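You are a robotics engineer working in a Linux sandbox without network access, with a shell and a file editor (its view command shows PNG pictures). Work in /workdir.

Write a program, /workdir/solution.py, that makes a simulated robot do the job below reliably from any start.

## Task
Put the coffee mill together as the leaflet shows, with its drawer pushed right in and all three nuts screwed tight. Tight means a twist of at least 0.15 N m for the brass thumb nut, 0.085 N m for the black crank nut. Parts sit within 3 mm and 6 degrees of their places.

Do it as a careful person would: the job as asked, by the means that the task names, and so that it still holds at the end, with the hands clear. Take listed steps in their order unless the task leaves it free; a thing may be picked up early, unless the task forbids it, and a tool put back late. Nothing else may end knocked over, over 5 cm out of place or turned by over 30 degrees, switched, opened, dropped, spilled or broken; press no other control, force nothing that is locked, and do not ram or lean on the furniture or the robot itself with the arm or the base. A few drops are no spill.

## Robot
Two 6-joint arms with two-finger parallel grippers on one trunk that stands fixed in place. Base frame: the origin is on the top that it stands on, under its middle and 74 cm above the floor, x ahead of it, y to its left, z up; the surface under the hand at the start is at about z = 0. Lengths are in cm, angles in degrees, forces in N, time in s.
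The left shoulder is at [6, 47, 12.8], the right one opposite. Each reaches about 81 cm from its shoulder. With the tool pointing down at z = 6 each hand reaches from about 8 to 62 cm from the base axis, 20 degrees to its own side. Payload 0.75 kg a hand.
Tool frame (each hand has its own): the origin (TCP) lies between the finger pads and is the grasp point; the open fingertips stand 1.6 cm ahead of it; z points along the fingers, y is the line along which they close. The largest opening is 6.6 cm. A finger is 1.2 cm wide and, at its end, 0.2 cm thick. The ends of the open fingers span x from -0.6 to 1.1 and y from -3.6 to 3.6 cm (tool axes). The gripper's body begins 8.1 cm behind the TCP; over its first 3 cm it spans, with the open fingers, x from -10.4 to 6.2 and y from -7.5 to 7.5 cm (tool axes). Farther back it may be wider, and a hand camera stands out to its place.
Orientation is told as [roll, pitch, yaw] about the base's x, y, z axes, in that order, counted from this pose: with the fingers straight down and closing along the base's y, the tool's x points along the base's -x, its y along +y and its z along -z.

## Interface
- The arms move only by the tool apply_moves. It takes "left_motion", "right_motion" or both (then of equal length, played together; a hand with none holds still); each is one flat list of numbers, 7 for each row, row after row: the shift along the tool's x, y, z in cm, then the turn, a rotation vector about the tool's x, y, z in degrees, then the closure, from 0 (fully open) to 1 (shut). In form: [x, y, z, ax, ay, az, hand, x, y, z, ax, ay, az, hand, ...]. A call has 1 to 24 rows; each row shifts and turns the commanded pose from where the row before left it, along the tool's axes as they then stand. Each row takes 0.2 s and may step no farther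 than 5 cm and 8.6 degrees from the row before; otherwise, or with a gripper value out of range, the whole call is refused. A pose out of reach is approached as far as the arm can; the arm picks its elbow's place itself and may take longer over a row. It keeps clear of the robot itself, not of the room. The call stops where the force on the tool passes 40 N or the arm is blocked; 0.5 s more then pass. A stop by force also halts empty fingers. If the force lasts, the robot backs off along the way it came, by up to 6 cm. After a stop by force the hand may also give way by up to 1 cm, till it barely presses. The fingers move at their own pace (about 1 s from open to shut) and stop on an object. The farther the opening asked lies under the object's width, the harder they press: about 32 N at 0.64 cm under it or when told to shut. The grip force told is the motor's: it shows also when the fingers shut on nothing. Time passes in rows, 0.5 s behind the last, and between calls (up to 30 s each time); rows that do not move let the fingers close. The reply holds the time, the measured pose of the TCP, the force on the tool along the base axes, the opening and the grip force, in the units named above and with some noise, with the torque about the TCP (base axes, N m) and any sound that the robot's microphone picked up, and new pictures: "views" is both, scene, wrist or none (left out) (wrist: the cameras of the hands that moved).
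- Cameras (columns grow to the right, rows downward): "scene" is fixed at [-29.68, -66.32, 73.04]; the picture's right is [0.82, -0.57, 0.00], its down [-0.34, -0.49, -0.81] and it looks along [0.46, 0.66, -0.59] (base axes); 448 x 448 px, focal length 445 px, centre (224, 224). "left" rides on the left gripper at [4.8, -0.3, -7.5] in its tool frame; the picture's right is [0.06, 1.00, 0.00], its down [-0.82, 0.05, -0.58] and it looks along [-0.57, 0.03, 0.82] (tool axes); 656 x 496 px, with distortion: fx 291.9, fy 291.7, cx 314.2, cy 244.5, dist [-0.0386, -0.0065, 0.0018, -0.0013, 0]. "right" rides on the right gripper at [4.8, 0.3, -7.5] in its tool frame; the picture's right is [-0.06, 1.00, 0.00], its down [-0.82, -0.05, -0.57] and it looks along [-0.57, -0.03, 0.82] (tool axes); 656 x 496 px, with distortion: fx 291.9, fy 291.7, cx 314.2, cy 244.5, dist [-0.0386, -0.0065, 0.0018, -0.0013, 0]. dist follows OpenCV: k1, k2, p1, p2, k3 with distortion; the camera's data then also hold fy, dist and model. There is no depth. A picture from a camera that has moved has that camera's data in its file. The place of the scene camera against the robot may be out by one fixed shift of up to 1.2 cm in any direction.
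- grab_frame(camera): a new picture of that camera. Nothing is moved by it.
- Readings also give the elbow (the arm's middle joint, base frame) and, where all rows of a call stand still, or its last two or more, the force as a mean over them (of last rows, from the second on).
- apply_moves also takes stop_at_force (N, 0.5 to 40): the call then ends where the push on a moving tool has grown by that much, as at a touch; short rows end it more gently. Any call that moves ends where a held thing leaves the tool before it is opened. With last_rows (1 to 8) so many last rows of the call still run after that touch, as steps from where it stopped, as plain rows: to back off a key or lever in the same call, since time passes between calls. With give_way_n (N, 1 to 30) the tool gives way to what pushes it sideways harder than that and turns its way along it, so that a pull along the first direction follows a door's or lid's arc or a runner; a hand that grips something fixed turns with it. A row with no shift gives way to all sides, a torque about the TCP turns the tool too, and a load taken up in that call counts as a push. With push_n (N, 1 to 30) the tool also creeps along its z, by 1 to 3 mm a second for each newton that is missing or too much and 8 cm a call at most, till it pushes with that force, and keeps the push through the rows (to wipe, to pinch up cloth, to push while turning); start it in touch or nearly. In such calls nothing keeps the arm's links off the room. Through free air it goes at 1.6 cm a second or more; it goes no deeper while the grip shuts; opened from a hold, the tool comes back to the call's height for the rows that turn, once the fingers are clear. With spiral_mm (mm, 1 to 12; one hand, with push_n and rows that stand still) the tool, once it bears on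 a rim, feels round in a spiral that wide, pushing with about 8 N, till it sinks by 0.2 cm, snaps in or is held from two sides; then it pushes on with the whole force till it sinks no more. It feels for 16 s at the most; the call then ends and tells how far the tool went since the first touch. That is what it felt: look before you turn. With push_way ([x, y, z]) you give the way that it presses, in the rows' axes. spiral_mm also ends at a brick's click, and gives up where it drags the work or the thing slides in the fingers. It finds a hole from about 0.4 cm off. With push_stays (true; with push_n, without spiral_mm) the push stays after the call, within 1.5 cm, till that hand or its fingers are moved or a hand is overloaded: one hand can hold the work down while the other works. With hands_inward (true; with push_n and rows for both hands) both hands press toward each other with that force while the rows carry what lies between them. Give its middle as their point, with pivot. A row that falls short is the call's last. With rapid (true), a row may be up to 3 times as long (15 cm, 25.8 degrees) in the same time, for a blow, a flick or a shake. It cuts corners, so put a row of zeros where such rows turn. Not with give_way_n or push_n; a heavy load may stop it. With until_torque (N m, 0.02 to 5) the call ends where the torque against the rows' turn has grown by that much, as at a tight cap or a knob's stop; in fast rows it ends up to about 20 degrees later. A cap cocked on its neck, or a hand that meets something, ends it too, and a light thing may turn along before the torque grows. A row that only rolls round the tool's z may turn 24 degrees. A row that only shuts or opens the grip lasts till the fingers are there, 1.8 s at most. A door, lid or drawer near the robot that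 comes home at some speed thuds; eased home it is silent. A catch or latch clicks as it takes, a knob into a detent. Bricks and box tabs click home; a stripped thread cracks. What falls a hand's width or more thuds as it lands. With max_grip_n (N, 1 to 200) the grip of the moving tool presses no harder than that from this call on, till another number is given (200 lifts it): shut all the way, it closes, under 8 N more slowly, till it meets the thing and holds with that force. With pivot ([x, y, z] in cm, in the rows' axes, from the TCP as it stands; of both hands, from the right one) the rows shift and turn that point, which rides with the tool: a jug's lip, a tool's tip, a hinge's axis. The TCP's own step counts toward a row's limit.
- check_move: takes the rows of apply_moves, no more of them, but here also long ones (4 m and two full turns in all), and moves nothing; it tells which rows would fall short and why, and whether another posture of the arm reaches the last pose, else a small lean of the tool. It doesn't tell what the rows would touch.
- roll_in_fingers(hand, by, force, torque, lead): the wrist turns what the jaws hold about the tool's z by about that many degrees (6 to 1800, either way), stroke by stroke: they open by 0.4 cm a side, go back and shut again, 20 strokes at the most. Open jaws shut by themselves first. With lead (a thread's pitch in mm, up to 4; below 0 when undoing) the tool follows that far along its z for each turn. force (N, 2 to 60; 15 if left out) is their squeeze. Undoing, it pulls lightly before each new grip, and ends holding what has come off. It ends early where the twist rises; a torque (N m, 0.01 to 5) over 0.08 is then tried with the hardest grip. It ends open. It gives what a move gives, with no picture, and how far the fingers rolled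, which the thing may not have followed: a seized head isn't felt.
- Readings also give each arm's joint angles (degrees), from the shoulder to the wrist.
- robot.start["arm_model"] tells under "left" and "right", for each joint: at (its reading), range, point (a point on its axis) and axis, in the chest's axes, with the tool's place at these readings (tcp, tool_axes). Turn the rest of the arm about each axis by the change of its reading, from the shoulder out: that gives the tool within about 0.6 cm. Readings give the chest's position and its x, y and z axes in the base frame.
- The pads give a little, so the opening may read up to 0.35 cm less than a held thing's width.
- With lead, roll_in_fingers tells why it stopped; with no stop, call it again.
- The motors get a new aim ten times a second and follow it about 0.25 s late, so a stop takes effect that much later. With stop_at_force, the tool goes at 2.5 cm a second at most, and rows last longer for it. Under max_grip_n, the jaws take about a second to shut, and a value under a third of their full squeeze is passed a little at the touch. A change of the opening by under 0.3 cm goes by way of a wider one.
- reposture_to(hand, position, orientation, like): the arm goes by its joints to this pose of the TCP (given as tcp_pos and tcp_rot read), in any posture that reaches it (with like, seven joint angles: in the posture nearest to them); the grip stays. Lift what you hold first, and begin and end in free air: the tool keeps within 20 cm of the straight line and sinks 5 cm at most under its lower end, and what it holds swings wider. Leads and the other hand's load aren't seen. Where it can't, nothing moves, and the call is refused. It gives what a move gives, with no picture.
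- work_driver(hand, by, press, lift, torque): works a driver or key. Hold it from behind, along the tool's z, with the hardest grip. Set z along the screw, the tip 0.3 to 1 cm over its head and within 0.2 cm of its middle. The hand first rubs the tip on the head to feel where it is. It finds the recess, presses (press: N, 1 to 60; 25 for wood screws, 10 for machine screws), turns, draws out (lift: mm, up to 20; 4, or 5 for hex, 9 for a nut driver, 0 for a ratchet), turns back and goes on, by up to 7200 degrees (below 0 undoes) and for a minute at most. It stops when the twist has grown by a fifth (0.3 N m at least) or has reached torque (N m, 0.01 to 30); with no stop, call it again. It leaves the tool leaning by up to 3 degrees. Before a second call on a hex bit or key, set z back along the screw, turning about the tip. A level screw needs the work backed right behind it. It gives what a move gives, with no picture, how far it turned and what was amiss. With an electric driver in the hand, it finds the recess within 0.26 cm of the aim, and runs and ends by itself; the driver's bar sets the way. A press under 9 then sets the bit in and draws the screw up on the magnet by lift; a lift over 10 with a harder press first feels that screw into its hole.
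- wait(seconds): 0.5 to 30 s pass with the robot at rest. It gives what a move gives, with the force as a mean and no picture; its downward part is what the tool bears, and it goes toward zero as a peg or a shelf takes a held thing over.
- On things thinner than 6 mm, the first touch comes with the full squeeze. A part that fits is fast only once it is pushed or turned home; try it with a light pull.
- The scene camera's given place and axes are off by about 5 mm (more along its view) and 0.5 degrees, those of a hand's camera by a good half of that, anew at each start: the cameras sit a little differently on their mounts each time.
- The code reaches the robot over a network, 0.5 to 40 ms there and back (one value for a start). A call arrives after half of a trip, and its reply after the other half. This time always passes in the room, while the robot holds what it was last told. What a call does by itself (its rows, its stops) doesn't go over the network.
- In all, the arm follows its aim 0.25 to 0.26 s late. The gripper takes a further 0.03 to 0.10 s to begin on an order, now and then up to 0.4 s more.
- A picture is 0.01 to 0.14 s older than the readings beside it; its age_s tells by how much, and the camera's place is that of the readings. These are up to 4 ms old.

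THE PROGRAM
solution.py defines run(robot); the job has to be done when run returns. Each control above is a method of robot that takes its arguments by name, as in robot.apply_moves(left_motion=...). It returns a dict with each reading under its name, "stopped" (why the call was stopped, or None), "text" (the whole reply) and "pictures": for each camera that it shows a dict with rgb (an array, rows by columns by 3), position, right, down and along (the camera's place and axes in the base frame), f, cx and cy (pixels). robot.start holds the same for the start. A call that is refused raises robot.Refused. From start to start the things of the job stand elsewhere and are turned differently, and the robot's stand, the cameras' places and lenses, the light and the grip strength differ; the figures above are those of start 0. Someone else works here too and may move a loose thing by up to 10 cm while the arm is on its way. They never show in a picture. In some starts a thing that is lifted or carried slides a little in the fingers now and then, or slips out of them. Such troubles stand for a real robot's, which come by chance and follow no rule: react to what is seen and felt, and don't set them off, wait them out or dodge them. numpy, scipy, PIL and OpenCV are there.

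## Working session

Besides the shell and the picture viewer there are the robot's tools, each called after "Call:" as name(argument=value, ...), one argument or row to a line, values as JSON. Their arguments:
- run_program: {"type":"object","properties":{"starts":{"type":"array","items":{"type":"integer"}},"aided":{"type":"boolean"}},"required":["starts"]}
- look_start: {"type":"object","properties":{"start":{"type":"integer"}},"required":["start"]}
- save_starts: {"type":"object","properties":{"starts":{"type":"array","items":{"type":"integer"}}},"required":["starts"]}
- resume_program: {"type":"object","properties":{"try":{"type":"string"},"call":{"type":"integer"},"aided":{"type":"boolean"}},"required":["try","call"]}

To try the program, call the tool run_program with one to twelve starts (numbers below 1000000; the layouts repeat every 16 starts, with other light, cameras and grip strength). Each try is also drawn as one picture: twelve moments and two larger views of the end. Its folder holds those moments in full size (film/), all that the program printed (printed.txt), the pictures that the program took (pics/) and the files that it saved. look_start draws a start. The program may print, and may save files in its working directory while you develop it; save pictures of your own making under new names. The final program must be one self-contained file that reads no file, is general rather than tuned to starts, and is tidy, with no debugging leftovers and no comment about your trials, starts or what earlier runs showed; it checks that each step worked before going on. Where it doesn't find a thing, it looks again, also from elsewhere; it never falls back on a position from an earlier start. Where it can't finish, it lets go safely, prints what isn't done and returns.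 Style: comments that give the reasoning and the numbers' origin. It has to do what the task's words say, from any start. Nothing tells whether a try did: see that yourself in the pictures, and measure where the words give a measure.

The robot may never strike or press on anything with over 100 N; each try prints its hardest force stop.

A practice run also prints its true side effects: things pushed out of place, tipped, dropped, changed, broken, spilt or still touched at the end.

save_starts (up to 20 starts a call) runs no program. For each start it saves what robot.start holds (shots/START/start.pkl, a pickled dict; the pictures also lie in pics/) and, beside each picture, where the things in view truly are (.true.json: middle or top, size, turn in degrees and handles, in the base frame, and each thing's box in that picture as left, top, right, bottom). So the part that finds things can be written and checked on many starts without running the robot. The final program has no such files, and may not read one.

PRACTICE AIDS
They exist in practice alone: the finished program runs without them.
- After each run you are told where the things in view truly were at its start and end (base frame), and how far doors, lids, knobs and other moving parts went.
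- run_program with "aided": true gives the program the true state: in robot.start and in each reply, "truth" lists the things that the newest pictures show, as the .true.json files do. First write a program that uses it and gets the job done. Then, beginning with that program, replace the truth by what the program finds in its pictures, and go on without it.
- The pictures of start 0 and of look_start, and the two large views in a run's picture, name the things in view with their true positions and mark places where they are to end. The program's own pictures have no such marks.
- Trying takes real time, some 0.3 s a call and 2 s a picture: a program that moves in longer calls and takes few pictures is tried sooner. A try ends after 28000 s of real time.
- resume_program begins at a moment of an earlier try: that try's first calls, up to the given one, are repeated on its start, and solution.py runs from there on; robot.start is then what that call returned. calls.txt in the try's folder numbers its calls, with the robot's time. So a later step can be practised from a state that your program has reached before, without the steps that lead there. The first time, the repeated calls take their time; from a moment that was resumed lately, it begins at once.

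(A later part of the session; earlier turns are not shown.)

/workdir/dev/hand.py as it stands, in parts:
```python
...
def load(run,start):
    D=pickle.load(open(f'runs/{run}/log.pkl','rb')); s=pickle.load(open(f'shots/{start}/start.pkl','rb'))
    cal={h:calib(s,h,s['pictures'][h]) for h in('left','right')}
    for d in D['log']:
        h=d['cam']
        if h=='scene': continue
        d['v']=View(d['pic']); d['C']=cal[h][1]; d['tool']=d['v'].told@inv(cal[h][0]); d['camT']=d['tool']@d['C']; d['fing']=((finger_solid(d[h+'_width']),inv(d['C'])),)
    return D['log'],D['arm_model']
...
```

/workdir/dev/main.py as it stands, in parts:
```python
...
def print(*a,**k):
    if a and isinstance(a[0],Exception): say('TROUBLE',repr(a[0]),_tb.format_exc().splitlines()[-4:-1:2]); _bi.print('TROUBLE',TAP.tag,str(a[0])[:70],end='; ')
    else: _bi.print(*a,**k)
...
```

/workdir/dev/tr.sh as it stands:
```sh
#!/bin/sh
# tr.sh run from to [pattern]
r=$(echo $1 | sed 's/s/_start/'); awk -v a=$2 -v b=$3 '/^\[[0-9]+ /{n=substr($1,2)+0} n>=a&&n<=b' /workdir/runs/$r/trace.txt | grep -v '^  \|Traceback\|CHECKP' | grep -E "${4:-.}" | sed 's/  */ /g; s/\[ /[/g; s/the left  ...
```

Call:
run_program(
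  starts=[42,43,34,68,61,63,71,73],
  aided=true,
)

```text
start 42: the program ran to its end; ended at 1419 s after 1228 calls; force stops 0; side effects: none; picture: runs/032_start42/film.png
truly, at the start (base frame, cm): small grounds drawer middle [9.8, 18.4, 2.4], turned -101.0 degrees; steel burr spindle middle [0.0, 31.0, 6.6], turned -92.0 degrees; grey ring burr middle [8.6, 28.4, 1.1], turned -94.0 degrees; green iron hopper middle [24.8, 21.9, 2.0], turned -98.0 degrees; white bearing bush middle [25.3, -27.2, 1.0], turned -113.0 degrees; brass hopper cover middle [36.3, -2.5, 0.6], turned -111.0 degrees; black notched collar middle [25.1, -15.7, 0.5], turned -101.0 degrees; balanced steel crank middle [14.0, -18.2, 1.6], turned -95.0 degrees; brass thumb nut middle [0.9, -16.3, 1.3], turned -61.0 degrees; leaflet middle [40.8, -31.3, 13.3], turned -93.0 degrees; cherry mill case middle [18.5, 2.0, 5.9], turned -90.0 degrees
truly, at the end (base frame, cm): small grounds drawer middle [16.1, 0.1, 3.6], turned -91.0 degrees; green iron hopper middle [18.5, 0.0, 12.0], turned 133.0 degrees; brass hopper cover middle [18.5, 0.0, 14.6], turned -26.0 degrees; black notched collar middle [18.6, 0.1, 15.7], turned -91.0 degrees; balanced steel crank middle [18.6, -1.0, 17.7], turned -90.0 degrees; brass thumb nut middle [13.1, 5.8, 11.8], turned -68.0 degrees; brass thumb nut middle [24.1, -5.7, 11.8], turned -62.0 degrees; leaflet middle [40.8, -31.3, 13.3], turned -93.0 degrees; beech spindle block middle [0.1, 31.2, 0.9], turned -92.0 degrees
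TROUBLE crank nut the crank nut is not on its thread; TROUBLE crank nut the crank nut could not be picked up; TROUBLE crank nut the crank nut is nowhere to be seen; TROUBLE crank nut the crank nut is nowhere to be seen; TROUBLE crank nut the crank nut is nowhere to be seen; TROUBLE crank nut the crank nut is nowhere to be seen; Not done: crank nut, hands clear
t 1419

start 43: the program ran to its end; ended at 1097 s after 920 calls; force stops 0; side effects: none; picture: runs/032_start43/film.png
truly, at the start (base frame, cm): small grounds drawer middle [13.0, 17.1, 2.4], turned -65.0 degrees; steel burr spindle middle [5.0, 30.6, 6.6], turned -95.0 degrees; grey ring burr middle [24.6, 31.8, 1.1], turned -61.0 degrees; green iron hopper middle [34.5, 16.1, 2.0], turned -87.0 degrees; white bearing bush middle [3.1, -26.4, 1.0], turned -53.0 degrees; brass hopper cover middle [21.6, -16.6, 0.6], turned -114.0 degrees; black notched collar middle [23.3, -28.1, 0.5], turned -75.0 degrees; balanced steel crank middle [10.0, -15.1, 1.6], turned -100.0 degrees; brass thumb nut middle [7.9, -5.3, 1.3], turned -96.0 degrees; brass thumb nut middle [-2.9, -17.2, 1.3], turned -65.0 degrees; black crank nut middle [7.8, -29.9, 1.0], turned -64.0 degrees; leaflet middle [40.0, -24.1, 13.3], turned -89.0 degrees
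truly, at the end (base frame, cm): small grounds drawer middle [15.7, -0.5, 3.6], turned -95.0 degrees; green iron hopper middle [18.1, -0.7, 12.0], turned 130.0 degrees; brass hopper cover middle [18.1, -0.7, 14.6], turned -88.0 degrees; black notched collar middle [18.1, -0.6, 15.7], turned -30.0 degrees; balanced steel crank middle [18.1, -1.6, 17.7], turned -90.0 degrees; brass thumb nut middle [13.0, 5.3, 11.8], turned -117.0 degrees; brass thumb nut middle [23.3, -6.8, 11.8], turned -143.0 degrees; black crank nut middle [18.1, -0.6, 18.2], turned -179.0 degrees; leaflet middle [40.0, -24.1, 13.3], turned -89.0 degrees; beech spindle block middle [4.9, 30.7, 0.9], turned -95.0 degrees; cherry mill case middle [18.2, -0.7, 5.9], turned -95.0 degrees
The mill is put together.
t 1097

start 34: the program ran to its end; ended at 1130 s after 942 calls; force stops 0; side effects: none; picture: runs/032_start34/film.png
truly, at the start (base frame, cm): small grounds drawer middle [12.5, 11.9, 2.4], turned -85.0 degrees; steel burr spindle middle [4.1, 23.8, 6.6], turned -113.0 degrees; grey ring burr middle [25.4, 14.4, 1.1], turned -57.0 degrees; green iron hopper middle [38.1, 8.9, 2.0], turned -70.0 degrees; brass hopper cover middle [23.8, -19.0, 0.6], turned -105.0 degrees; black notched collar middle [23.4, -31.6, 0.5], turned -65.0 degrees; balanced steel crank middle [9.7, -19.9, 1.6], turned -76.0 degrees; brass thumb nut middle [6.6, -5.8, 1.3], turned -68.0 degrees; brass thumb nut middle [-2.9, -23.2, 1.3], turned -85.0 degrees; black crank nut middle [4.9, -29.9, 1.0], turned -62.0 degrees; leaflet middle [41.1, -27.5, 13.3], turned -91.0 degrees; cherry mill case middle [18.5, -3.0, 5.9], turned -90.0 degrees
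truly, at the end (base frame, cm): small grounds drawer middle [15.4, -1.1, 3.6], turned -91.0 degrees; green iron hopper middle [17.9, -1.1, 12.0], turned 134.0 degrees; brass hopper cover middle [18.0, -1.0, 14.6], turned -91.0 degrees; black notched collar middle [18.0, -1.0, 15.7], turned -39.0 degrees; balanced steel crank middle [18.1, -2.0, 17.6], turned -89.0 degrees; brass thumb nut middle [12.4, 4.6, 11.8], turned -127.0 degrees; brass thumb nut middle [23.3, -6.8, 11.8], turned -128.0 degrees; black crank nut middle [18.1, -1.0, 18.2], turned 52.0 degrees; leaflet middle [41.1, -27.5, 13.3], turned -91.0 degrees; beech spindle block middle [4.2, 23.9, 0.9], turned -113.0 degrees; cherry mill case middle [17.9, -1.1, 5.9], turned -91.0 degrees
TROUBLE crank nut the crank nut could not be picked up; The mill is put together.
t 1130

start 68: the program ran to its end; ended at 1041 s after 851 calls; force stops 0; side effects: none; picture: runs/032_start68/film.png
truly, at the start (base frame, cm): small grounds drawer middle [6.3, 16.7, 2.4], turned -83.0 degrees; steel burr spindle middle [4.7, 27.3, 6.6], turned -115.0 degrees; grey ring burr middle [14.2, 27.4, 1.1], turned -72.0 degrees; green iron hopper middle [32.3, 24.0, 2.0], turned -91.0 degrees; white bearing bush middle [11.7, -28.3, 1.0], turned -101.0 degrees; brass hopper cover middle [23.2, -17.0, 0.6], turned -92.0 degrees; black notched collar middle [20.3, -29.6, 0.5], turned -109.0 degrees; balanced steel crank middle [12.1, -15.1, 1.6], turned -123.0 degrees; brass thumb nut middle [7.3, -5.5, 1.3], turned -63.0 degrees; brass thumb nut middle [-1.1, -18.9, 1.3], turned -72.0 degrees; black crank nut middle [1.1, -25.0, 1.0], turned -54.0 degrees; leaflet middle [41.3, -30.7, 13.3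], turned -91.0 degrees; beech spindle block middle [4.7, 27.3, 0.9], turned -115.0 degrees
truly, at the end (base frame, cm): small grounds drawer middle [15.9, 0.1, 3.6], turned -90.0 degrees; green iron hopper middle [18.4, 0.0, 12.0], turned 135.0 degrees; brass hopper cover middle [18.4, 0.0, 14.6], turned -76.0 degrees; black notched collar middle [18.4, 0.1, 15.7], turned -96.0 degrees; balanced steel crank middle [18.3, -0.9, 17.7], turned -96.0 degrees; brass thumb nut middle [23.9, -5.6, 11.8], turned -49.0 degrees; brass thumb nut middle [12.8, 5.6, 11.8], turned -73.0 degrees; black crank nut middle [18.4, 0.2, 18.2], turned -85.0 degrees; leaflet middle [41.3, -30.7, 13.3], turned -91.0 degrees; beech spindle block middle [4.7, 27.4, 0.9], turned -115.0 degrees
TROUBLE drawer the drawer has left the fingers; The mill is put together.
t 1041

start 61: the program ran to its end; ended at 1122 s after 938 calls; force stops 0; side effects: none; picture: runs/032_start61/film.png
truly, at the start (base frame, cm): small grounds drawer middle [10.3, 17.7, 2.4], turned -86.0 degrees; steel burr spindle middle [5.6, 29.0, 6.6], turned -73.0 degrees; grey ring burr middle [16.4, 30.1, 1.1], turned -88.0 degrees; green iron hopper middle [25.7, 21.5, 2.0], turned -90.0 degrees; white bearing bush middle [13.1, -29.0, 1.0], turned -63.0 degrees; brass hopper cover middle [20.6, -12.6, 0.6], turned -78.0 degrees; black notched collar middle [20.5, -24.7, 0.5], turned -89.0 degrees; balanced steel crank middle [10.5, -14.3, 1.6], turned -83.0 degrees; brass thumb nut middle [8.1, 2.5, 1.3], turned -94.0 degrees; brass thumb nut middle [-0.4, -10.0, 1.3], turned -121.0 degrees; black crank nut middle [3.5, -27.8, 1.0], turned -62.0 degrees; cherry mill case middle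 [18.5, 2.0, 5.9], turned -90.0 degrees; leaflet middle [40.6, -24.2, 13.3], turned -94.0 degrees; beech spindle block middle [5.6, 29.0, 0.9], turned -73.0 degrees
truly, at the end (base frame, cm): small grounds drawer middle [16.3, 0.0, 3.6], turned -91.0 degrees; green iron hopper middle [18.8, -0.2, 12.0], turned 134.0 degrees; brass hopper cover middle [18.7, -0.1, 14.6], turned 28.0 degrees; black notched collar middle [18.8, -0.1, 15.7], turned -91.0 degrees; balanced steel crank middle [18.8, -1.1, 17.6], turned -91.0 degrees; brass thumb nut middle [24.2, -5.8, 11.8], turned -172.0 degrees; brass thumb nut middle [13.3, 5.7, 11.8], turned -80.0 degrees; black crank nut middle [18.8, -0.1, 18.2], turned -68.0 degrees; leaflet middle [40.6, -24.2, 13.3], turned -94.0 degrees; beech spindle block middle [5.6, 29.2, 0.9], turned -73.0 degrees
TROUBLE case back in its place the case has not followed the hand; The mill is put together.
t 1122

start 63: the program ran to its end; ended at 1071 s after 897 calls; force stops 0; side effects: none; picture: runs/032_start63/film.png
truly, at the start (base frame, cm): small grounds drawer middle [2.0, 9.9, 2.4], turned -91.0 degrees; steel burr spindle middle [5.7, 30.8, 6.6], turned -106.0 degrees; grey ring burr middle [16.1, 29.6, 1.1], turned -89.0 degrees; green iron hopper middle [25.9, 22.2, 2.0], turned -88.0 degrees; white bearing bush middle [15.5, -32.7, 1.0], turned -91.0 degrees; brass hopper cover middle [22.0, -16.7, 0.6], turned -73.0 degrees; black notched collar middle [21.1, -29.0, 0.5], turned -75.0 degrees; balanced steel crank middle [11.6, -15.4, 1.6], turned -81.0 degrees; brass thumb nut middle [3.1, -12.6, 1.3], turned -124.0 degrees; brass thumb nut middle [5.1, -20.4, 1.3], turned -96.0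 degrees; black crank nut middle [6.9, -27.6, 1.0], turned -75.0 degrees; leaflet middle [39.7, -23.1, 13.3], turned -92.0 degrees; beech spindle block middle [5.7, 30.8, 0.9], turned -106.0 degrees
truly, at the end (base frame, cm): small grounds drawer middle [15.9, 0.1, 3.6], turned -91.0 degrees; green iron hopper middle [18.3, -0.1, 12.0], turned 134.0 degrees; brass hopper cover middle [18.3, -0.1, 14.6], turned -45.0 degrees; black notched collar middle [18.3, -0.1, 15.7], turned -74.0 degrees; balanced steel crank middle [18.4, -1.0, 17.7], turned -81.0 degrees; brass thumb nut middle [12.9, 5.7, 11.8], turned -109.0 degrees; brass thumb nut middle [23.9, -5.7, 11.8], turned -128.0 degrees; black crank nut middle [18.2, 0.0, 18.2], turned -76.0 degrees; leaflet middle [39.7, -23.1, 13.3], turned -92.0 degrees; beech spindle block middle [5.7, 30.9, 0.9], turned -106.0 degrees
The mill is put together.
t 1071

start 71: the program ran to its end; ended at 1189 s after 941 calls; force stops 0; side effects: none; picture: runs/032_start71/film.png
truly, at the start (base frame, cm): small grounds drawer middle [8.5, 13.4, 2.4], turned -105.0 degrees; steel burr spindle middle [-1.2, 24.5, 6.6], turned -82.0 degrees; grey ring burr middle [23.1, 17.6, 1.1], turned -91.0 degrees; green iron hopper middle [34.9, 6.2, 2.0], turned -84.0 degrees; white bearing bush middle [-0.2, -26.0, 1.0], turned -73.0 degrees; brass hopper cover middle [23.6, -18.7, 0.6], turned -89.0 degrees; black notched collar middle [19.5, -30.8, 0.5], turned -76.0 degrees; balanced steel crank middle [15.1, -20.3, 1.6], turned -100.0 degrees; brass thumb nut middle [7.1, -27.2, 1.3], turned -122.0 degrees; black crank nut middle [4.6, -19.3, 1.0], turned -69.0 degrees; leaflet middle [42.1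, -33.1, 13.3], turned -88.0 degrees
truly, at the end (base frame, cm): small grounds drawer middle [15.5, -0.8, 3.6], turned -91.0 degrees; green iron hopper middle [18.0, -0.8, 12.0], turned 134.0 degrees; brass hopper cover middle [18.0, -0.8, 14.6], turned -72.0 degrees; black notched collar middle [18.1, -0.8, 15.7], turned -34.0 degrees; balanced steel crank middle [18.1, -1.9, 17.7], turned -94.0 degrees; brass thumb nut middle [12.5, 4.8, 11.8], turned 39.0 degrees; brass thumb nut middle [23.5, -6.5, 11.8], turned -106.0 degrees; black crank nut middle [18.2, -0.8, 18.2], turned -69.0 degrees; leaflet middle [42.1, -33.1, 13.3], turned -88.0 degrees; beech spindle block middle [-1.1, 24.6, 0.9], turned -82.0 degrees
TROUBLE hopper stopped in row 8 (left hand): the held thing left the tool; the comman; TROUBLE hopper the hopper has left the fingers; The mill is put together.
t 1189

start 73: the program ran to its end; ended at 1012 s after 849 calls; force stops 0; side effects: none; picture: runs/032_start73/film.png
truly, at the start (base frame, cm): small grounds drawer middle [3.2, 12.2, 2.4], turned -89.0 degrees; steel burr spindle middle [-0.6, 25.0, 6.6], turned -63.0 degrees; grey ring burr middle [9.8, 27.9, 1.1], turned -119.0 degrees; green iron hopper middle [28.3, 20.6, 2.0], turned -99.0 degrees; white bearing bush middle [13.4, -33.0, 1.0], turned -90.0 degrees; brass hopper cover middle [22.5, -22.4, 0.6], turned -104.0 degrees; black notched collar middle [20.8, -33.6, 0.5], turned -72.0 degrees; balanced steel crank middle [10.4, -23.1, 1.6], turned -115.0 degrees; brass thumb nut middle [0.7, -21.2, 1.3], turned -123.0 degrees; black crank nut middle [3.3, -33.7, 1.0], turned -98.0 degrees; leaflet middle [41.3, -34.8, 13.3], turned -93.0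 degrees; cherry mill case middle [18.5, -3.0, 5.9], turned -90.0 degrees
truly, at the end (base frame, cm): small grounds drawer middle [15.7, -1.0, 3.6], turned -91.0 degrees; green iron hopper middle [18.2, -1.2, 12.0], turned 134.0 degrees; brass hopper cover middle [18.2, -1.1, 14.6], turned -92.0 degrees; black notched collar middle [18.2, -1.1, 15.7], turned -27.0 degrees; balanced steel crank middle [18.3, -2.1, 17.7], turned -86.0 degrees; brass thumb nut middle [12.6, 4.6, 11.8], turned -120.0 degrees; brass thumb nut middle [23.7, -6.7, 11.8], turned -128.0 degrees; black crank nut middle [18.2, -1.1, 18.2], turned -154.0 degrees; leaflet middle [41.3, -34.8, 13.3], turned -93.0 degrees; beech spindle block middle [-0.5, 25.0, 0.9], turned -63.0 degrees; cherry mill case middle [18.2, -1.0, 5.9], turned -91.0 degrees
TROUBLE hands clear the right arm falls short of its way; The mill is put together.
t 1012
```

```bash
cd /workdir; grep -n "DONE crank " runs/032_start42/trace.txt runs/032_start34/trace.txt; n=$(grep "DONE crank " runs/032_start42/trace.txt | head -1 | tr -d '[' | cut -d' ' -f1); W=200 sh dev/tr.sh 032s42 $n $((n+150))
```

```text
runs/032_start42/trace.txt:349:[758 913] DONE crank cpu 43
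runs/032_start34/trace.txt:351:[785 927] DONE crank cpu 56
runs/032_start34/trace.txt:411:[937 1125] DONE crank nut cpu 61
[758 913] sight -> (18.32 0.10 0.10 y-1.0 t1.0) 0.94 TRUE [18.6, 0.0] y-91 t0 z0.0
[758 913] inspect -> fit 0.88/363 [-0.07 -0.07 0.03 0.36 -0.34 0.77] crank (-0.07 0.07 16.18 y-89.2 t0.5) TRUE [18.7, -1.1] y-90 t0 z16.1
[758 913] inspect -> fit 0.72/70 [0. -0. 0. -0.16 0.03 -0.2 ] spindle (-0.04 -0.01 6.37 y-88.9 t0.5) TRUE [18.6, 0.0] y-150 t1 z6.3
[758 913] check_seat right crank -> True (18.49 0.02 16.27 y-90.3 t0.5)
[758 913] DONE crank cpu 43
[764 920] reach_for -> right (0.15 0.55 1.83 y75.0 t12.0)
[765 920] spot right crank nut -> 0.15 (9.23 -31.32 -0.12 y1.5 t0.0) 0.63 TRUE [9.8, -31.6] y-85 t0 z0.0
[768 923] glide -> True (1.1, 1.5) [-0.02 0.01 1. -0.01 -0.05 0.07] F [0. 1. 6.]
[769 923] spot right crank nut -> 0.07 (9.29 -31.27 -0.14 y1.2 t0.0) 0.64 TRUE [9.8, -31.6] y-85 t0 z0.0
[774 928] glide -> True (0,) [-0.04 -0.01 -0.01 -0.23 0.18 0.17] F [-0. 1. 5.]
[777 931] check_load -> fit 0.62/63 [-0.03 -0.01 -0.01 0.01 0.18 -0.08] w2.11 grasp [0.12 -0.01 1.83] TRUE [9.9, -31.6] y-85 t0 z2.6
[781 937] check_load -> fit 0.66/66 [-0. 0.01 -0.02 -0.01 0.57 0.21] w2.11 grasp [0.12 -0.01 1.81] TRUE [18.8, 0.1] y-27 t2 z18.3
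[781 937] sight -> (18.39 0.34 0.09 y-1.6 t1.6) 0.88 TRUE [18.6, 0.0] y-91 t0 z0.0
[783 938] check_load -> fit 0.61/65 [-0.01 0. -0. -0.02 0.08 0.18] w2.11 grasp [0.11 -0. 1.8 ] TRUE [19.1, -0.2] y-28 t2 z19.9
[783 938] sight -> (18.37 0.22 0.01 y-1.3 t1.3) 0.91 TRUE [18.6, 0.0] y-91 t0 z0.0
[789 944] glide -> True (1.45,) [0.01 0.17 1.63 0.91 -0.04 0.14] F [1. 5. 3.] TRUE [19.0, 0.0] y-27 t3 z18.6
[790 944] check_load -> fit 0.65/67 [0.01 -0. -0.01 -0.01 0.34 0.12] w2.11 grasp [0.13 -0.01 1.8 ] TRUE [19.0, 0.0] y-27 t3 z18.6
[790 944] sight -> (18.35 0.26 0.03 y-1.5 t1.4) 0.93 TRUE [18.6, 0.0] y-91 t0 z0.0
[796 950] glide -> True (1.45,) [-0.05 -0.03 1.52 -0.14 0.25 0.11] F [4. 22. 6.] TRUE [18.9, -0.2] y-27 t3 z18.5
[796 950] line_up -> (18.38 0.33 18.86 y135.3 t9.7)
[798 954] press -> None {} (18.45 0.16 19.79 y135.1 t9.5) F [3. 18. 9.] TRUE [19.0, -0.3] y-27 t10 z17.8 []
[799 964] STOP SANK; the commanded pose is now the measured one
[799 964] press -> None {'spiral_mm': 4} (18.59 0.10 19.18 y133.8 t9.3) F [0. 0. 1.] TRUE [19.1, -0.3] y-35 t26 z17.4 ['went: [0.15, -0.04, -0.62]', 'SANK; ']
[800 964] check_load -> fit 0.62/50 [-0.01 0.02 -0.54 -0.03 -0.02 -0.18] w1.89 grasp [0.12 0.01 1.26] TRUE [19.1, -0.3] y-35 t26 z17.4
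[800 964] sight -> (18.34 0.28 0.02 y-1.3 t1.3) 0.89 TRUE [18.6, 0.0] y-91 t0 z0.0
[800 964] SUNK 0.323 [0.18 -0.1 0.87 2.51 -1.32 -1.1 ] TRUE [19.1, -0.3] y-35 t26 z17.4
[808 974] glide -> True (0, 1) [-0.08 0.09 -0.01 -0.14 0.15 -0.21] F [1. -0. 6.]
[808 974] FORK [75.51 -11.86 141.57 -2.7 -26.8 2.57] [-0.08 0.09 -0.01 -0.14 0.15 -0.21] TRUE [18.6, -0.9] y-91 t0 z16.1
[810 980] FORKED 1.850 TRUE [18.6, -0.9] y-90 t0 z16.1 TRUE [18.6, 0.0] y-91 t0 z0.0
[814 986] sight -> (18.21 0.17 0.02 y-1.3 t1.0) 0.82 TRUE [18.6, 0.0] y-91 t0 z0.0
[821 993] glide -> True (0.5,) [-0.03 0. 0.56 0.04 0.11 0.16] F [-1. 3. 2.]
[822 996] DRIFT [-0.01 0.05 0.31] 0.500 0.520
[826 1000] sight -> (18.20 0.26 -0.03 y-1.5 t1.3) 0.91 TRUE [18.6, 0.0] y-91 t0 z0.0
[832 1006] glide -> True (0.5,) [-0.03 -0.04 0.42 0.36 0.21 -0.45] F [-3. 14. -5.]
[833 1009] TROUBLE Trouble('the crank nut is not on its thread') [' ~~~~~~~~~~~~^^^^^^^^^^^^^^^^^^^^^^^', ' raise Trouble(f"the {nut.name} is not on its thread")']
[866 1047] seek crank nut -> None (25.61 1.00 -0.01 y-0.2 t0.0) TRUE [18.5, -5.4] y92 t78 z9.5
[866 1047] reach_for -> None
[866 1047] reach_for -> None
[866 1047] TROUBLE Trouble('the crank nut could not be picked up') [' ~~~~~~~~~^^^^^^^', ' raise Trouble(f"the {thing.name} could not be picked up")']
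```

```bash
cd /workdir; n=$(grep "DONE crank " runs/032_start34/trace.txt | head -1 | tr -d '[' | cut -d' ' -f1); W=170 sh dev/tr.sh 032s34 $n $((n+90))
```

```text
[785 927] sight -> (17.93 -1.46 0.07 y-1.6 t1.3) 0.84 TRUE [17.9, -1.1] y-91 t0 z0.0
[785 927] inspect -> fit 0.81/409 [0.15 -0.04 -0.05 0.67 1.03 -0.57] crank (-0.04 -0.15 16.10 y-90.6 t1.2) TRUE [17.8, -2.2] y-92 t0 z16.1
[785 927] inspect -> fit 0.63/71 [-0. -0. 0. -0.22 -0.49 0.44] spindle (-0.00 -0.05 6.38 y89.5 t1.1) TRUE [17.9, -1.1] y-93 t0 z6.3
[785 927] check_seat right crank -> True (18.12 -1.34 16.17 y-92.1 t0.1)
[785 927] DONE crank cpu 56
[788 932] reach_for -> right (0.10 -0.06 1.97 y-30.0 t12.0)
[789 932] spot right crank nut -> 0.28 (5.54 -30.12 -0.01 y-3.8 t0.0) 0.77 TRUE [4.9, -29.9] y-62 t0 z0.0
[792 935] glide -> False (1.1, 1.5) [0.04 0.71 2.88 -0.2 -0.11 -0.23] F [1. -6. -2.]
[797 938] reach_for -> right (0.10 -0.06 1.97 y-30.0 t12.0)
[798 938] spot right crank nut -> 0.03 (5.57 -30.14 -0.04 y-3.1 t0.0) 0.76 TRUE [4.9, -29.9] y-62 t0 z0.0
[801 941] glide -> False (1.1, 1.5) [-0.03 0.9 3.11 -0.09 0.05 0.17] F [1. -5. -1.]
[806 944] reach_for -> right (0.10 -0.06 1.97 y-30.0 t12.0)
[807 944] spot right crank nut -> 0.03 (5.54 -30.12 -0.06 y-5.6 t0.0) 0.68 TRUE [4.9, -29.9] y-62 t0 z0.0
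[810 947] glide -> False (1.1, 1.5) [-0.05 0.77 3.17 0.16 -0.1 -0.03] F [1. -5. -2.]
[815 950] reach_for -> right (0.10 -0.06 1.97 y-30.0 t12.0)
[816 950] spot right crank nut -> 0.04 (5.56 -30.15 -0.11 y0.3 t0.0) 0.73 TRUE [4.9, -29.9] y-62 t0 z0.0
[819 953] glide -> False (1.1, 1.5) [-0.07 0.87 3.03 -0.12 -0.11 0.01] F [1. -6. -2.]
[823 956] reach_for -> right (0.10 -0.06 1.97 y-30.0 t12.0)
[824 956] spot right crank nut -> 0.05 (5.52 -30.13 -0.07 y-1.9 t0.0) 0.74 TRUE [4.9, -29.9] y-62 t0 z0.0
[827 959] glide -> False (1.1, 1.5) [-0.12 0.84 3.06 -0.3 -0.04 0.15] F [2. -6. -1.]
[831 962] reach_for -> right (0.10 -0.06 1.97 y-30.0 t12.0)
[832 962] spot right crank nut -> 0.04 (5.56 -30.12 -0.10 y-1.1 t0.0) 0.69 TRUE [4.9, -29.9] y-62 t0 z0.0
[835 965] glide -> False (1.1, 1.5) [-0.02 0.89 3.13 0.02 0.15 -0.19] F [1. -6. -2.]
[836 966] TROUBLE Trouble('the crank nut could not be picked up') [' ~~~~~~~~~^^^^^^^^^^^^^^^^^^^^^', ' raise Trouble(f"the {thing.name} could not be picked up")']
[843 976] reach_for -> right (0.10 -0.06 1.97 y-30.0 t12.0)
[844 976] spot right crank nut -> 0.03 (5.55 -30.10 -0.07 y0.1 t0.0) 0.72 TRUE [4.9, -29.9] y-62 t0 z0.0
[848 980] glide -> True (1.1, 1.5) [0. -0.03 1.06 -0.4 0.09 -0.02] F [-1. -0. 3.]
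[849 980] spot right crank nut -> 0.05 (5.52 -30.14 0.03 y7.1 t0.0) 0.75 TRUE [4.9, -29.9] y-62 t0 z0.0
[853 983] glide -> True (0,) [-0.03 0.03 -0.09 -0.07 -0.05 0.07] F [-1. -6. 2.]
[856 986] check_load -> fit 0.65/60 [0.02 -0.03 0.02 0.06 -0.02 -0.42] w2.17 grasp [0.45 -0.03 1.85] TRUE [5.0, -29.8] y-63 t0 z2.5
[861 991] check_load -> fit 0.68/60 [0.01 0.02 0.03 -0.01 -0.08 0.21] w2.17 grasp [0.46 -0.02 1.88] TRUE [17.5, -1.1] y49 t1 z19.2
[861 991] sight -> (17.90 -1.45 0.03 y-1.5 t1.3) 0.84 TRUE [17.9, -1.1] y-91 t0 z0.0
[864 994] glide -> True (1.45,) [-0.08 -0. 1.4 0.22 -0.1 0.14] F [5. 15. 3.] TRUE [17.8, -1.2] y49 t1 z18.4
[864 994] line_up -> (18.21 -1.10 19.04 y80.5 t10.8)
[866 998] press -> None {} (18.19 -0.89 19.76 y80.5 t11.8) F [3. 7. 14.] TRUE [17.9, -1.0] y49 t1 z17.8 []
[867 998] check_load -> fit 0.79/57 [-0.02 -0.01 0.02 0.06 -0.06 -0.31] w2.16 grasp [0.44 -0.03 1.9 ] TRUE [17.9, -1.0] y49 t1 z17.8
[867 998] sight -> (17.88 -1.37 0.01 y-1.4 t1.1) 0.83 TRUE [17.9, -1.1] y-91 t0 z0.0
[867 998] SUNK 0.711 [-0.01 0.26 0.72 0.71 -0.03 0.24] TRUE [17.9, -1.0] y49 t1 z17.8
```

```bash
cd /workdir; cat dev/txt.py dev/show.py; python dev/txt.py 032s34 790 793 2>&1 | cut -c1-400 | head -20
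```

```text
"""txt.py run a b: reply texts"""
import sys,pickle,numpy as np
np.set_printoptions(precision=1,suppress=True,linewidth=200)
run=sys.argv[1]; run=run if '_' in run else run.replace('s','_start')
D=pickle.load(open(f'/workdir/runs/{run}/log.pkl','rb'))
for n,name,tag,k,o in D['calls']:
    if int(sys.argv[2])<=n<=int(sys.argv[3]):
        h='left' if 'left_motion' in k or k.get('hand')=='left' or k.get('camera')=='left' else 'right'
        print(n,name[:5],h,np.array(o.get(h+'_tcp_pos',[])),np.array(o.get(h+'_tcp_rot',[])),np.array(o.get(h+'_joint angles',[])),np.array(o.get(h+'_elbow',[])),[l[:260] for l in o['text'].splitlines() if not l.startswith(('left','right','chest','t:'))][:3])
"""show.py run n [n...] [-z] [-a]: logged views with the last fit of each shape"""
import sys; sys.path.insert(0,'/workdir/dev')
from dbg import *
def show(run,ns,zoom=False,sc=1,dot=True,D=None):
    D=D or pickle.load(open(f'/workdir/runs/{run}/log.pkl','rb')); out=[]
    for n in ns:
        d=D['log'][n] if n<0 else [e for e in D['log'] if e['n']==n][0]; n=d['n']; rgb=cv2.imdecode(d['pic']['rgb'],1)
        best={}
        for f in D['fits']:
            for o in f:
                if o[0]==n and (o[1] not in best or o[2]>=best[o[1]][2]-.02): best[o[1]]=o
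        lo,hi=np.array([0,0]),np.array([656,496]); s=sc
        if zoom:
            pts=np.concatenate([o[3].astype(float) for k,o in best.items() if zoom is True or k in zoom] or [np.array([[200,100],[450,300.]])])
            lo,hi=np.maximum(pts.min(0)-25,0),np.minimum(pts.max(0)+25,[656,496]); s=min(5,600*sc/(hi-lo).max())
        im=pic(rgb,s,.7)
        if dot:
          for o in best.values():
            dots(im,o[3][o[4]].astype(float),(0,255,255),s); dots(im,o[3][~o[4]].astype(float),(255,0,255),s)
        im=im[int(lo[1]*s):int(hi[1]*s),int(lo[0]*s):int(hi[0]*s)].copy()
        cv2.putText(im,'%s %d '%(run[-7:],n)+' '.join('%s %.2f'%(k[:5],o[2]) for k,o in best.items()),(3,14),0,.45,(255,255,255),1); out.append(im)
    return out
if __name__=='__main__':
    ims=[]; zoom=False; sc=1; dot=True; cols=2
    for a in sys.argv[1:]:
        if a=='-z': zoom=True
        elif a.startswith('-z'): zoom=a[2:].split(',')
        elif a.startswith('-s'): sc=float(a[2:])
        elif a.startswith('-c'): cols=int(a[2:])
        elif a=='-n': dot=False
        else:
            run,ns=a.split(':'); run=run if '_' in run else run.replace('s','_start'); ims+=show(run,[int(x) for x in ns.split(',')],zoom,sc,dot)
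    montage(ims,min(cols,len(ims)))
790 apply right [  5.7 -30.7   6.1] [ -2.  -13.4 -33.1] [101.  -19.8   0.  145.4  -9.   65.5 138.8] [  6.9 -51.6  43. ] []
791 apply right [  5.8 -30.7   4.9] [ -1.6 -13.2 -33.4] [100.9 -18.3   0.  147.1  -9.4  62.  139.7] [  7.2 -50.7  43.2] []
792 apply right [  5.8 -29.9   5. ] [ -1.8 -13.4 -33.6] [100.3 -16.6   0.  145.5  -9.4  62.1 139.4] [  6.3 -49.8  43.4] []
793 apply right [  5.8 -29.8   9.2] [ -2.1 -13.7 -33.5] [100.3 -21.7   0.  140.2  -8.7  72.8 137.4] [  7.2 -52.5  42.7] []
```

```bash
cd /workdir; python dev/txt.py 032s34 799 801 | cut -c1-400; python dev/txt.py 032s34 845 854 2>&1 | cut -c1-400; python - <<'E'
import pickle
D=pickle.load(open('/workdir/runs/032_start34/log.pkl','rb'))
print(D['start']['arm_model']['right']['range'])
for n,name,tag,k,o in D['calls']:
    if n in(791,792,847,848): print(n,[round(x,2) for x in k['right_motion']],o['right_width'],[l for l in o['text'].splitlines() if not l.startswith(('left','chest'))][-4:])
E
python dev/show.py -zCRANK_NUT -c4 -s0.7 032s42:765,769,777,781,783,790,800 032s34:861
```

```text
799 apply right [  5.8 -30.6   5.8] [ -1.4 -13.  -34.1] [100.6 -19.7   0.  146.   -9.1  64.1 139.5] [  6.8 -51.7  43. ] []
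800 apply right [  5.8 -30.7   5.1] [ -1.6 -13.  -33.7] [100.6 -18.5   0.  147.   -9.2  62.2 139.5] [  6.7 -50.7  43.2] []
801 apply right [  5.8 -29.8   5.2] [ -1.8 -13.2 -33.5] [100.2 -16.8   0.  145.1  -9.2  62.5 138.9] [  6.6 -49.9  43. ] []
845 apply right [  5.9 -30.6   6. ] [ -2.  -13.4 -30.6] [101.  -19.7   0.  145.8  -9.5  64.7 136.7] [  7.  -51.7  43.2] []
846 apply right [  5.7 -30.5   4.5] [ -1.7 -13.4 -30.5] [101.5 -17.3   0.  147.2 -10.   60.7 137.9] [  6.5 -50.4  43.2] []
847 apply right [  5.9 -30.6   3.3] [ -1.8 -13.2 -30.6] [101.  -15.3   0.  148.7 -10.2  57.2 138. ] [  6.3 -49.3  43.1] []
848 apply right [  5.8 -30.7   3.1] [ -2.1 -13.3 -30.5] [101.  -14.9   0.  148.8 -10.2  57.  138.1] [  6.4 -48.9  43.1] []
849 grab_ right [] [] [] [] ['taken']
850 apply right [  5.8 -30.6   2.9] [ -1.6 -13.2 -30.8] [101.3 -14.8   0.  149.1 -10.4  56.2 138.8] [  6.4 -48.9  43.1] []
851 apply right [  5.8 -30.6   2.6] [ -1.6 -12.9 -30.5] [101.3 -14.4   0.  149.5 -10.4  55.1 138.6] [  6.4 -48.9  43.4] []
852 apply right [  5.8 -30.7   2.4] [ -1.4 -13.1 -30.7] [101.5 -14.    0.  150.  -10.7  54.4 139.3] [  6.7 -48.5  43.5] []
853 apply right [  5.8 -30.6   2.1] [ -1.7 -13.3 -30.5] [101.3 -13.1   0.  149.9 -10.8  53.9 139.1] [  6.2 -48.1  43.5] []
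854 apply right [  5.8 -30.6   2.1] [ -1.8 -13.1 -30.3] [101.1 -13.    0.  149.8 -10.6  53.8 138.7] [  6.2 -48.1  43.5] []
[[-175.0, 175.0], [-104.0, 70.0], [0.0, 0.0], [2.0, 178.0], [-175.0, 175.0], [-105.0, 126.0], [-175.0, 175.0]]
791 [0.06, -0.14, 1.86, -0.07, -0.22, 0.24, 0.39, -0.0, -0.0, -0.0, 0.0, -0.0, 0.0, 0.39] 4.01 ['right_joint angles: [100.9, -18.3, 0.0, 147.1, -9.4, 62.0, 139.7]', 'right_elbow: [7.16, -50.72, 43.16]', "right hand out of reach, approached as far as the arm can: row 1 (row 1: the arm would meet the robot's body; short by 0.4 cm and 0.0 degrees)", "right joints allow a turn about the tool's z of: [30.0, -310.0]"]
792 [0.56, 0.98, -0.57, 0.0, 0.0, 0.0, 0.39, 0.0, 0.0, 0.0, 0.0, 0.0, 0.0, 0.39] 4.01 ['right_finger_force: 0.0', 'right_joint angles: [100.3, -16.6, 0.0, 145.5, -9.4, 62.1, 139.4]', 'right_elbow: [6.31, -49.84, 43.35]', "right joints allow a turn about the tool's z of: [30.0, -310.0]"]
847 [0.1, -0.01, 1.39, 0.07, 0.23, 0.29, 0.39, 0.0, 0.0, 0.0, -0.0, 0.0, -0.0, 0.39] 3.98 ['right_finger_force: 0.1', 'right_joint angles: [101.0, -15.3, 0.0, 148.7, -10.2, 57.2, 138.0]', 'right_elbow: [6.34, -49.33, 43.15]', "right joints allow a turn about the tool's z of: [30.0, -310.0]"]
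848 [0.1, -0.05, 0.08, -0.17, 0.0, -0.26, 0.39, 0.0, 0.0, -0.0, 0.0, -0.0, 0.0, 0.39] 3.98 ['right_finger_force: 0.1', 'right_joint angles: [101.0, -14.9, 0.0, 148.8, -10.2, 57.0, 138.1]', 'right_elbow: [6.36, -48.87, 43.13]', "right joints allow a turn about the tool's z of: [30.0, -310.0]"]
```

View /workdir/tmp/m.png

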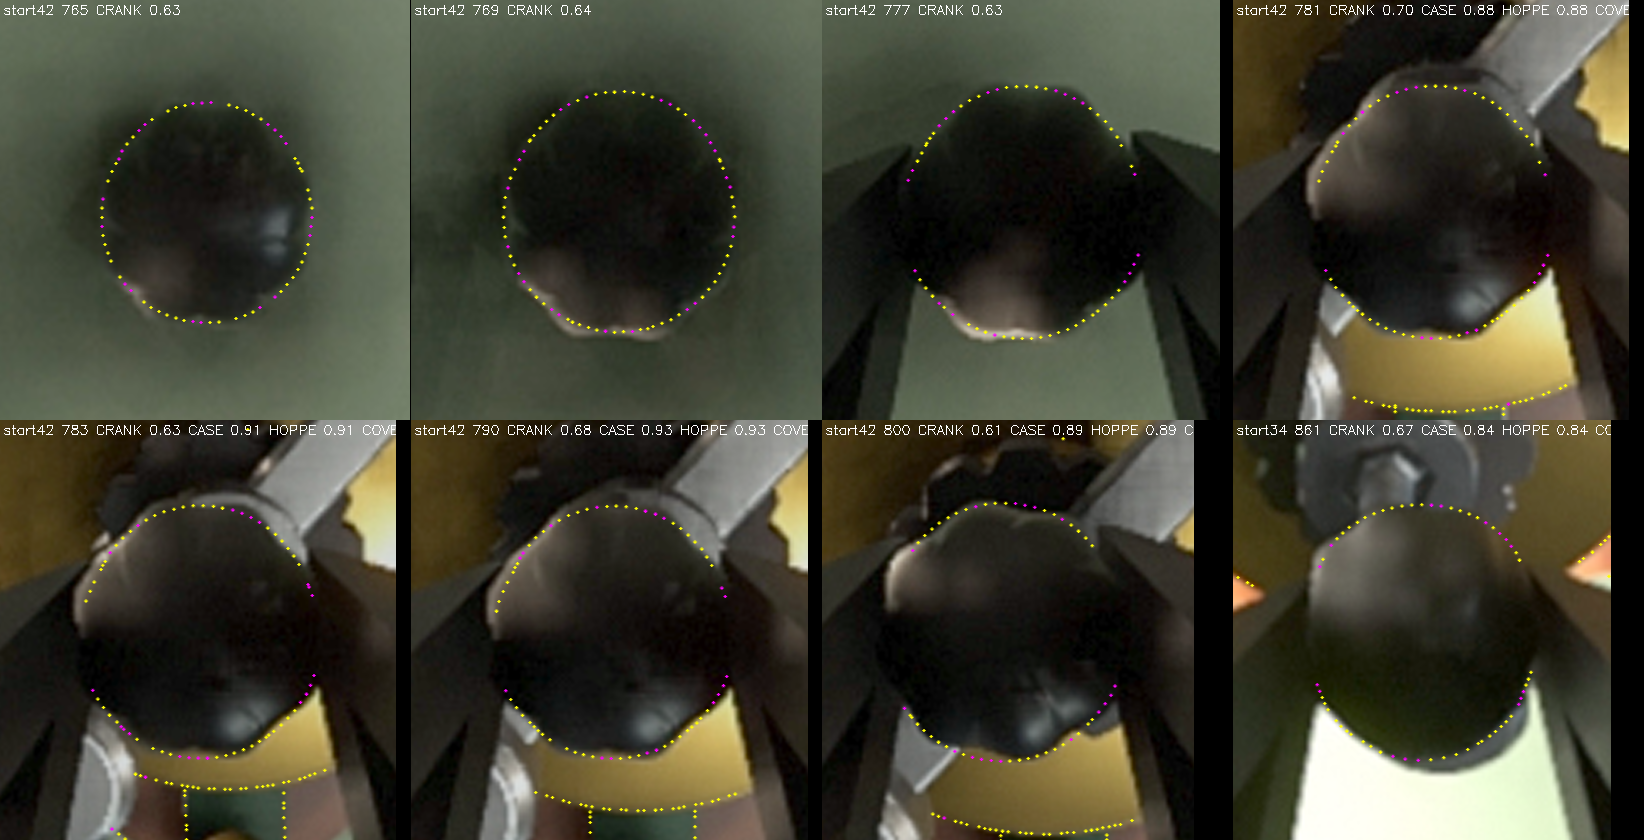

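```bash
cd /workdir; grep -B1 -A2 "press.*spiral" runs/02[5-6]_*/trace.txt runs/03*/trace.txt | grep -E "press|check_load" | sed 's/runs.//; s/.trace.txt.//; s/_start/s/; s/ -> None//; s/F \[[^]]*\]//; s/\[.the.*//; s/  */ /g; s/fit [0-9./]* //' | cut -c1-150; grep -c SUNK runs/03*/trace.txt | tr '\n' ' ' | sed 's/runs.//g; s/.trace.txt//g'
```

```text
025s10[522 624] press {'spiral_mm': 4} (23.61 -5.80 13.85 y119.3 t1.3) TRUE [23.8, -5.7] y-48 t0 z11.1 
025s10[523 624] check_load -> [-0. 0. 0. 0.15 -0.46 -0.01] w1.95 grasp [-0.04 0. 2.57] TRUE [23.8, -5.7] y-48 t0 z11.1
025s14[362 408] press {'spiral_mm': 4} (13.64 6.25 13.78 y103.8 t2.2) TRUE [13.2, 5.6] y-67 t0 z11.1 
025s14[363 408] check_load -> [ 0.33 0.01 -0.22 -0.83 1.55 -0.99] w1.95 grasp [0.58 0.01 2.42] TRUE [13.2, 5.6] y-67 t0 z11.1
025s14[457 573] press {'spiral_mm': 4} (24.67 -5.60 14.09 y119.8 t1.0) TRUE [24.1, -5.8] y-115 t0 z11.1 
025s14[458 573] check_load -> [ 0.04 -0. -0.01 0.12 -0.68 0.1 ] w1.98 grasp [ 0.04 -0.01 2.68] TRUE [24.1, -5.8] y-115 t0 z11.1
025s14[548 730] press {'spiral_mm': 4} (19.34 0.31 15.77 y70.9 t2.6) TRUE [18.7, -0.1] y-133 t1 z13.2 
025s14[549 730] check_load -> [ 0.01 0. -0.05 0. 1.23 -0.01] w2.08 grasp [ 0.31 -0. 2.43] TRUE [18.7, -0.1] y-133 t1 z13.2
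025s3[480 572] press {} (24.39 -5.98 14.04 y117.7 t0.7) TRUE [23.8, -5.4] y-43 t1 z11.3 []
025s3[481 590] press {'spiral_mm': 4} (24.43 -6.05 13.76 y117.9 t0.5) TRUE [23.8, -5.5] y-45 t0 z11.1 
025s3[482 590] check_load -> [ 0.01 -0. -0.05 -0.05 -0.08 -0.02] w1.96 grasp [ 0.11 -0.01 2.46] TRUE [23.8, -5.5] y-45 t0 z11.1
025s3[569 737] press {'spiral_mm': 4} (19.23 -0.08 15.93 y74.2 t3.2) TRUE [18.4, 0.1] y-48 t3 z13.2 
025s3[570 737] check_load -> [ 0. -0. -0.04 -0.18 -0.25 0.02] w2.09 grasp [ 0.48 -0.01 2.64] TRUE [18.4, 0.1] y-48 t3 z13.2
025s4[765 963] press {'spiral_mm': 4} (18.42 0.13 18.93 y135.2 t13.7) TRUE [18.3, 0.0] y-17 t0 z17.8 
025s4[766 963] check_load -> [ 0.02 0.02 -0.45 -0.01 6.15 0.07] w1.89 grasp [-0.06 0. 0.86] TRUE [18.3, 0.0] y-17 t0 z17.8
025s9[534 662] press {'spiral_mm': 4} (23.80 -6.42 13.83 y118.3 t1.3) TRUE [23.8, -6.6] y-100 t0 z11.1 
025s9[535 662] check_load -> [-0. 0. -0.01 0.03 -0.77 0.15] w1.95 grasp [ 0.01 -0. 2.5 ] TRUE [23.8, -6.6] y-100 t0 z11.1
025s9[810 1002] press {} (17.95 -0.29 19.35 y123.9 t18.1) TRUE [18.3, -1.0] y-82 t0 z17.8 []
025s9[811 1018] press {'spiral_mm': 4} (18.01 -0.11 19.00 y122.0 t16.5) TRUE [18.3, -0.8] y-91 t2 z17.8 
025s9[812 1018] check_load -> [-0.08 0.02 -0.23 0.17 2.53 2.81] w1.90 grasp [0.18 0.02 1.15] TRUE [18.3, -0.8] y-91 t2 z17.8
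026s18[858 924] press {'spiral_mm': 4} (17.98 -0.77 19.47 y76.7 t13.6) TRUE [18.3, -0.9] y42 t1 z17.8 
026s18[859 924] check_load -> [-0.2 0.01 -0.08 -0.02 0.07 0.01] w1.96 grasp [-0.05 -0.03 1.89] TRUE [18.3, -0.9] y42 t1 z17.8
026s21[630 578] press {} (23.47 -5.67 14.50 y106.9 t0.5) TRUE [23.7, -5.7] y-87 t1 z11.5 []
026s21[631 595] press {'spiral_mm': 4} (23.42 -5.80 14.01 y107.1 t0.9) TRUE [23.7, -5.8] y-87 t0 z11.1 
026s21[632 595] check_load -> [ 0. -0.01 0. -0.29 0.54 -0.11] w1.96 grasp [-0.01 -0.01 2.67] TRUE [23.7, -5.8] y-87 t0 z11.1
026s21[999 1080] press {'spiral_mm': 4} (17.72 0.31 19.52 y132.0 t10.2) TRUE [18.3, -0.1] y-22 t0 z17.8 
026s21[1000 1080] check_load -> [-0.05 0. -0.04 -0.13 0.4 -0.38] w2.08 grasp [-0.14 0.02 1.87] TRUE [18.3, -0.1] y-22 t0 z17.8
026s23[770 738] press {'spiral_mm': 4} (23.44 -5.36 13.89 y115.0 t1.0) TRUE [23.3, -5.7] y-97 t0 z11.1 
026s23[771 738] check_load -> [-0. -0. 0.02 0.02 -0.49 0.12] w1.93 grasp [ 0.02 -0.01 2.59] TRUE [23.3, -5.7] y-97 t0 z11.1
030s34[679 870] press {'spiral_mm': 4} (17.92 -0.61 15.75 y60.7 t2.2) TRUE [18.0, -0.9] y-168 t0 z13.2 
030s34[680 870] check_load -> [ 0.03 0.01 -0.12 -0.8 2.77 0.04] w2.09 grasp [0.38 0.01 2.48] TRUE [18.0, -0.9] y-168 t0 z13.2
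030s41[351 374] press {} (12.79 4.36 14.17 y131.1 t10.1) TRUE [12.6, 4.5] y-73 t1 z11.5 []
030s41[352 391] press {'spiral_mm': 4} (12.76 4.16 13.73 y130.2 t11.5) TRUE [12.5, 4.4] y-74 t0 z11.1 
030s41[353 391] check_load -> [-0.04 0.01 -0.02 -0.45 0.89 1.41] w1.90 grasp [-0.03 0.01 2.54] TRUE [12.5, 4.4] y-74 t0 z11.1
030s41[449 559] press {'spiral_mm': 4} (23.71 -6.61 13.84 y121.2 t1.4) TRUE [23.7, -6.8] y-106 t0 z11.1 
030s41[450 559] check_load -> [ 0.02 -0. -0.03 -0.01 -0.5 0.05] w1.92 grasp [-0.03 -0.01 2.48] TRUE [23.7, -6.8] y-106 t0 z11.1
032s34[648 783] press {'spiral_mm': 4} (18.24 -1.23 15.75 y76.8 t3.7) TRUE [17.9, -1.1] y-144 t2 z13.2 
032s34[649 783] check_load -> [-0.08 -0.01 -0.07 -0.18 -0.33 0.05] w2.05 grasp [ 0.08 -0.02 2.49] TRUE [17.9, -1.1] y-144 t2 z13.2
032s42[498 548] press {} (23.82 -5.65 13.98 y116.7 t1.5) TRUE [24.1, -5.6] y-51 t2 z11.2 []
032s42[499 565] press {'spiral_mm': 4} (23.76 -5.77 13.77 y115.3 t1.9) TRUE [24.1, -5.7] y-53 t0 z11.1 
032s42[500 565] check_load -> [-0.01 -0. -0.01 -0.63 -0.39 -0.28] w1.97 grasp [-0.15 0.03 2.48] TRUE [24.1, -5.7] y-53 t0 z11.1
032s42[799 964] press {'spiral_mm': 4} (18.59 0.10 19.18 y133.8 t9.3) TRUE [19.1, -0.3] y-35 t26 z17.4 
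032s42[800 964] check_load -> [-0.01 0.02 -0.54 -0.03 -0.02 -0.18] w1.89 grasp [0.12 0.01 1.26] TRUE [19.1, -0.3] y-35 t26 z17.4
032s63[634 738] press {'spiral_mm': 4} (18.53 -0.05 15.91 y74.6 t13.5) TRUE [18.4, 0.0] y165 t1 z13.2 
032s63[635 738] check_load -> [ 0.01 0. -0.03 -0.05 0.76 0.19] w2.07 grasp [ 0.64 -0. 2.51] TRUE [18.4, 0.0] y165 t1 z13.2
032s68[454 459] press {'spiral_mm': 4} (12.39 5.53 13.96 y118.1 t1.2) TRUE [12.7, 5.5] y-54 t0 z11.1 
032s68[455 459] check_load -> [ 0.02 0. -0.03 -0.7 0.38 -0.11] w1.97 grasp [0.09 0.01 2.65] TRUE [12.7, 5.5] y-54 t0 z11.1
030_start34:7 030_start35:10 030_start36:10 030_start39:10 030_start41:10 030_start42:3 030_start43:3 030_start45:10 031_start34:0 031_start43:0 031_start45:0 031_start48:0 031_start49:0 031_start50:0 031_start51:0 031_start52:0 031_start53:0 031_start54:0 031_start55:0 031_start56:0 032_start34:10 032_start42:10 032_start43:10 032_start61:10 032_start63:10 032_start68:10 032_start71:11 032_start73:10 
```

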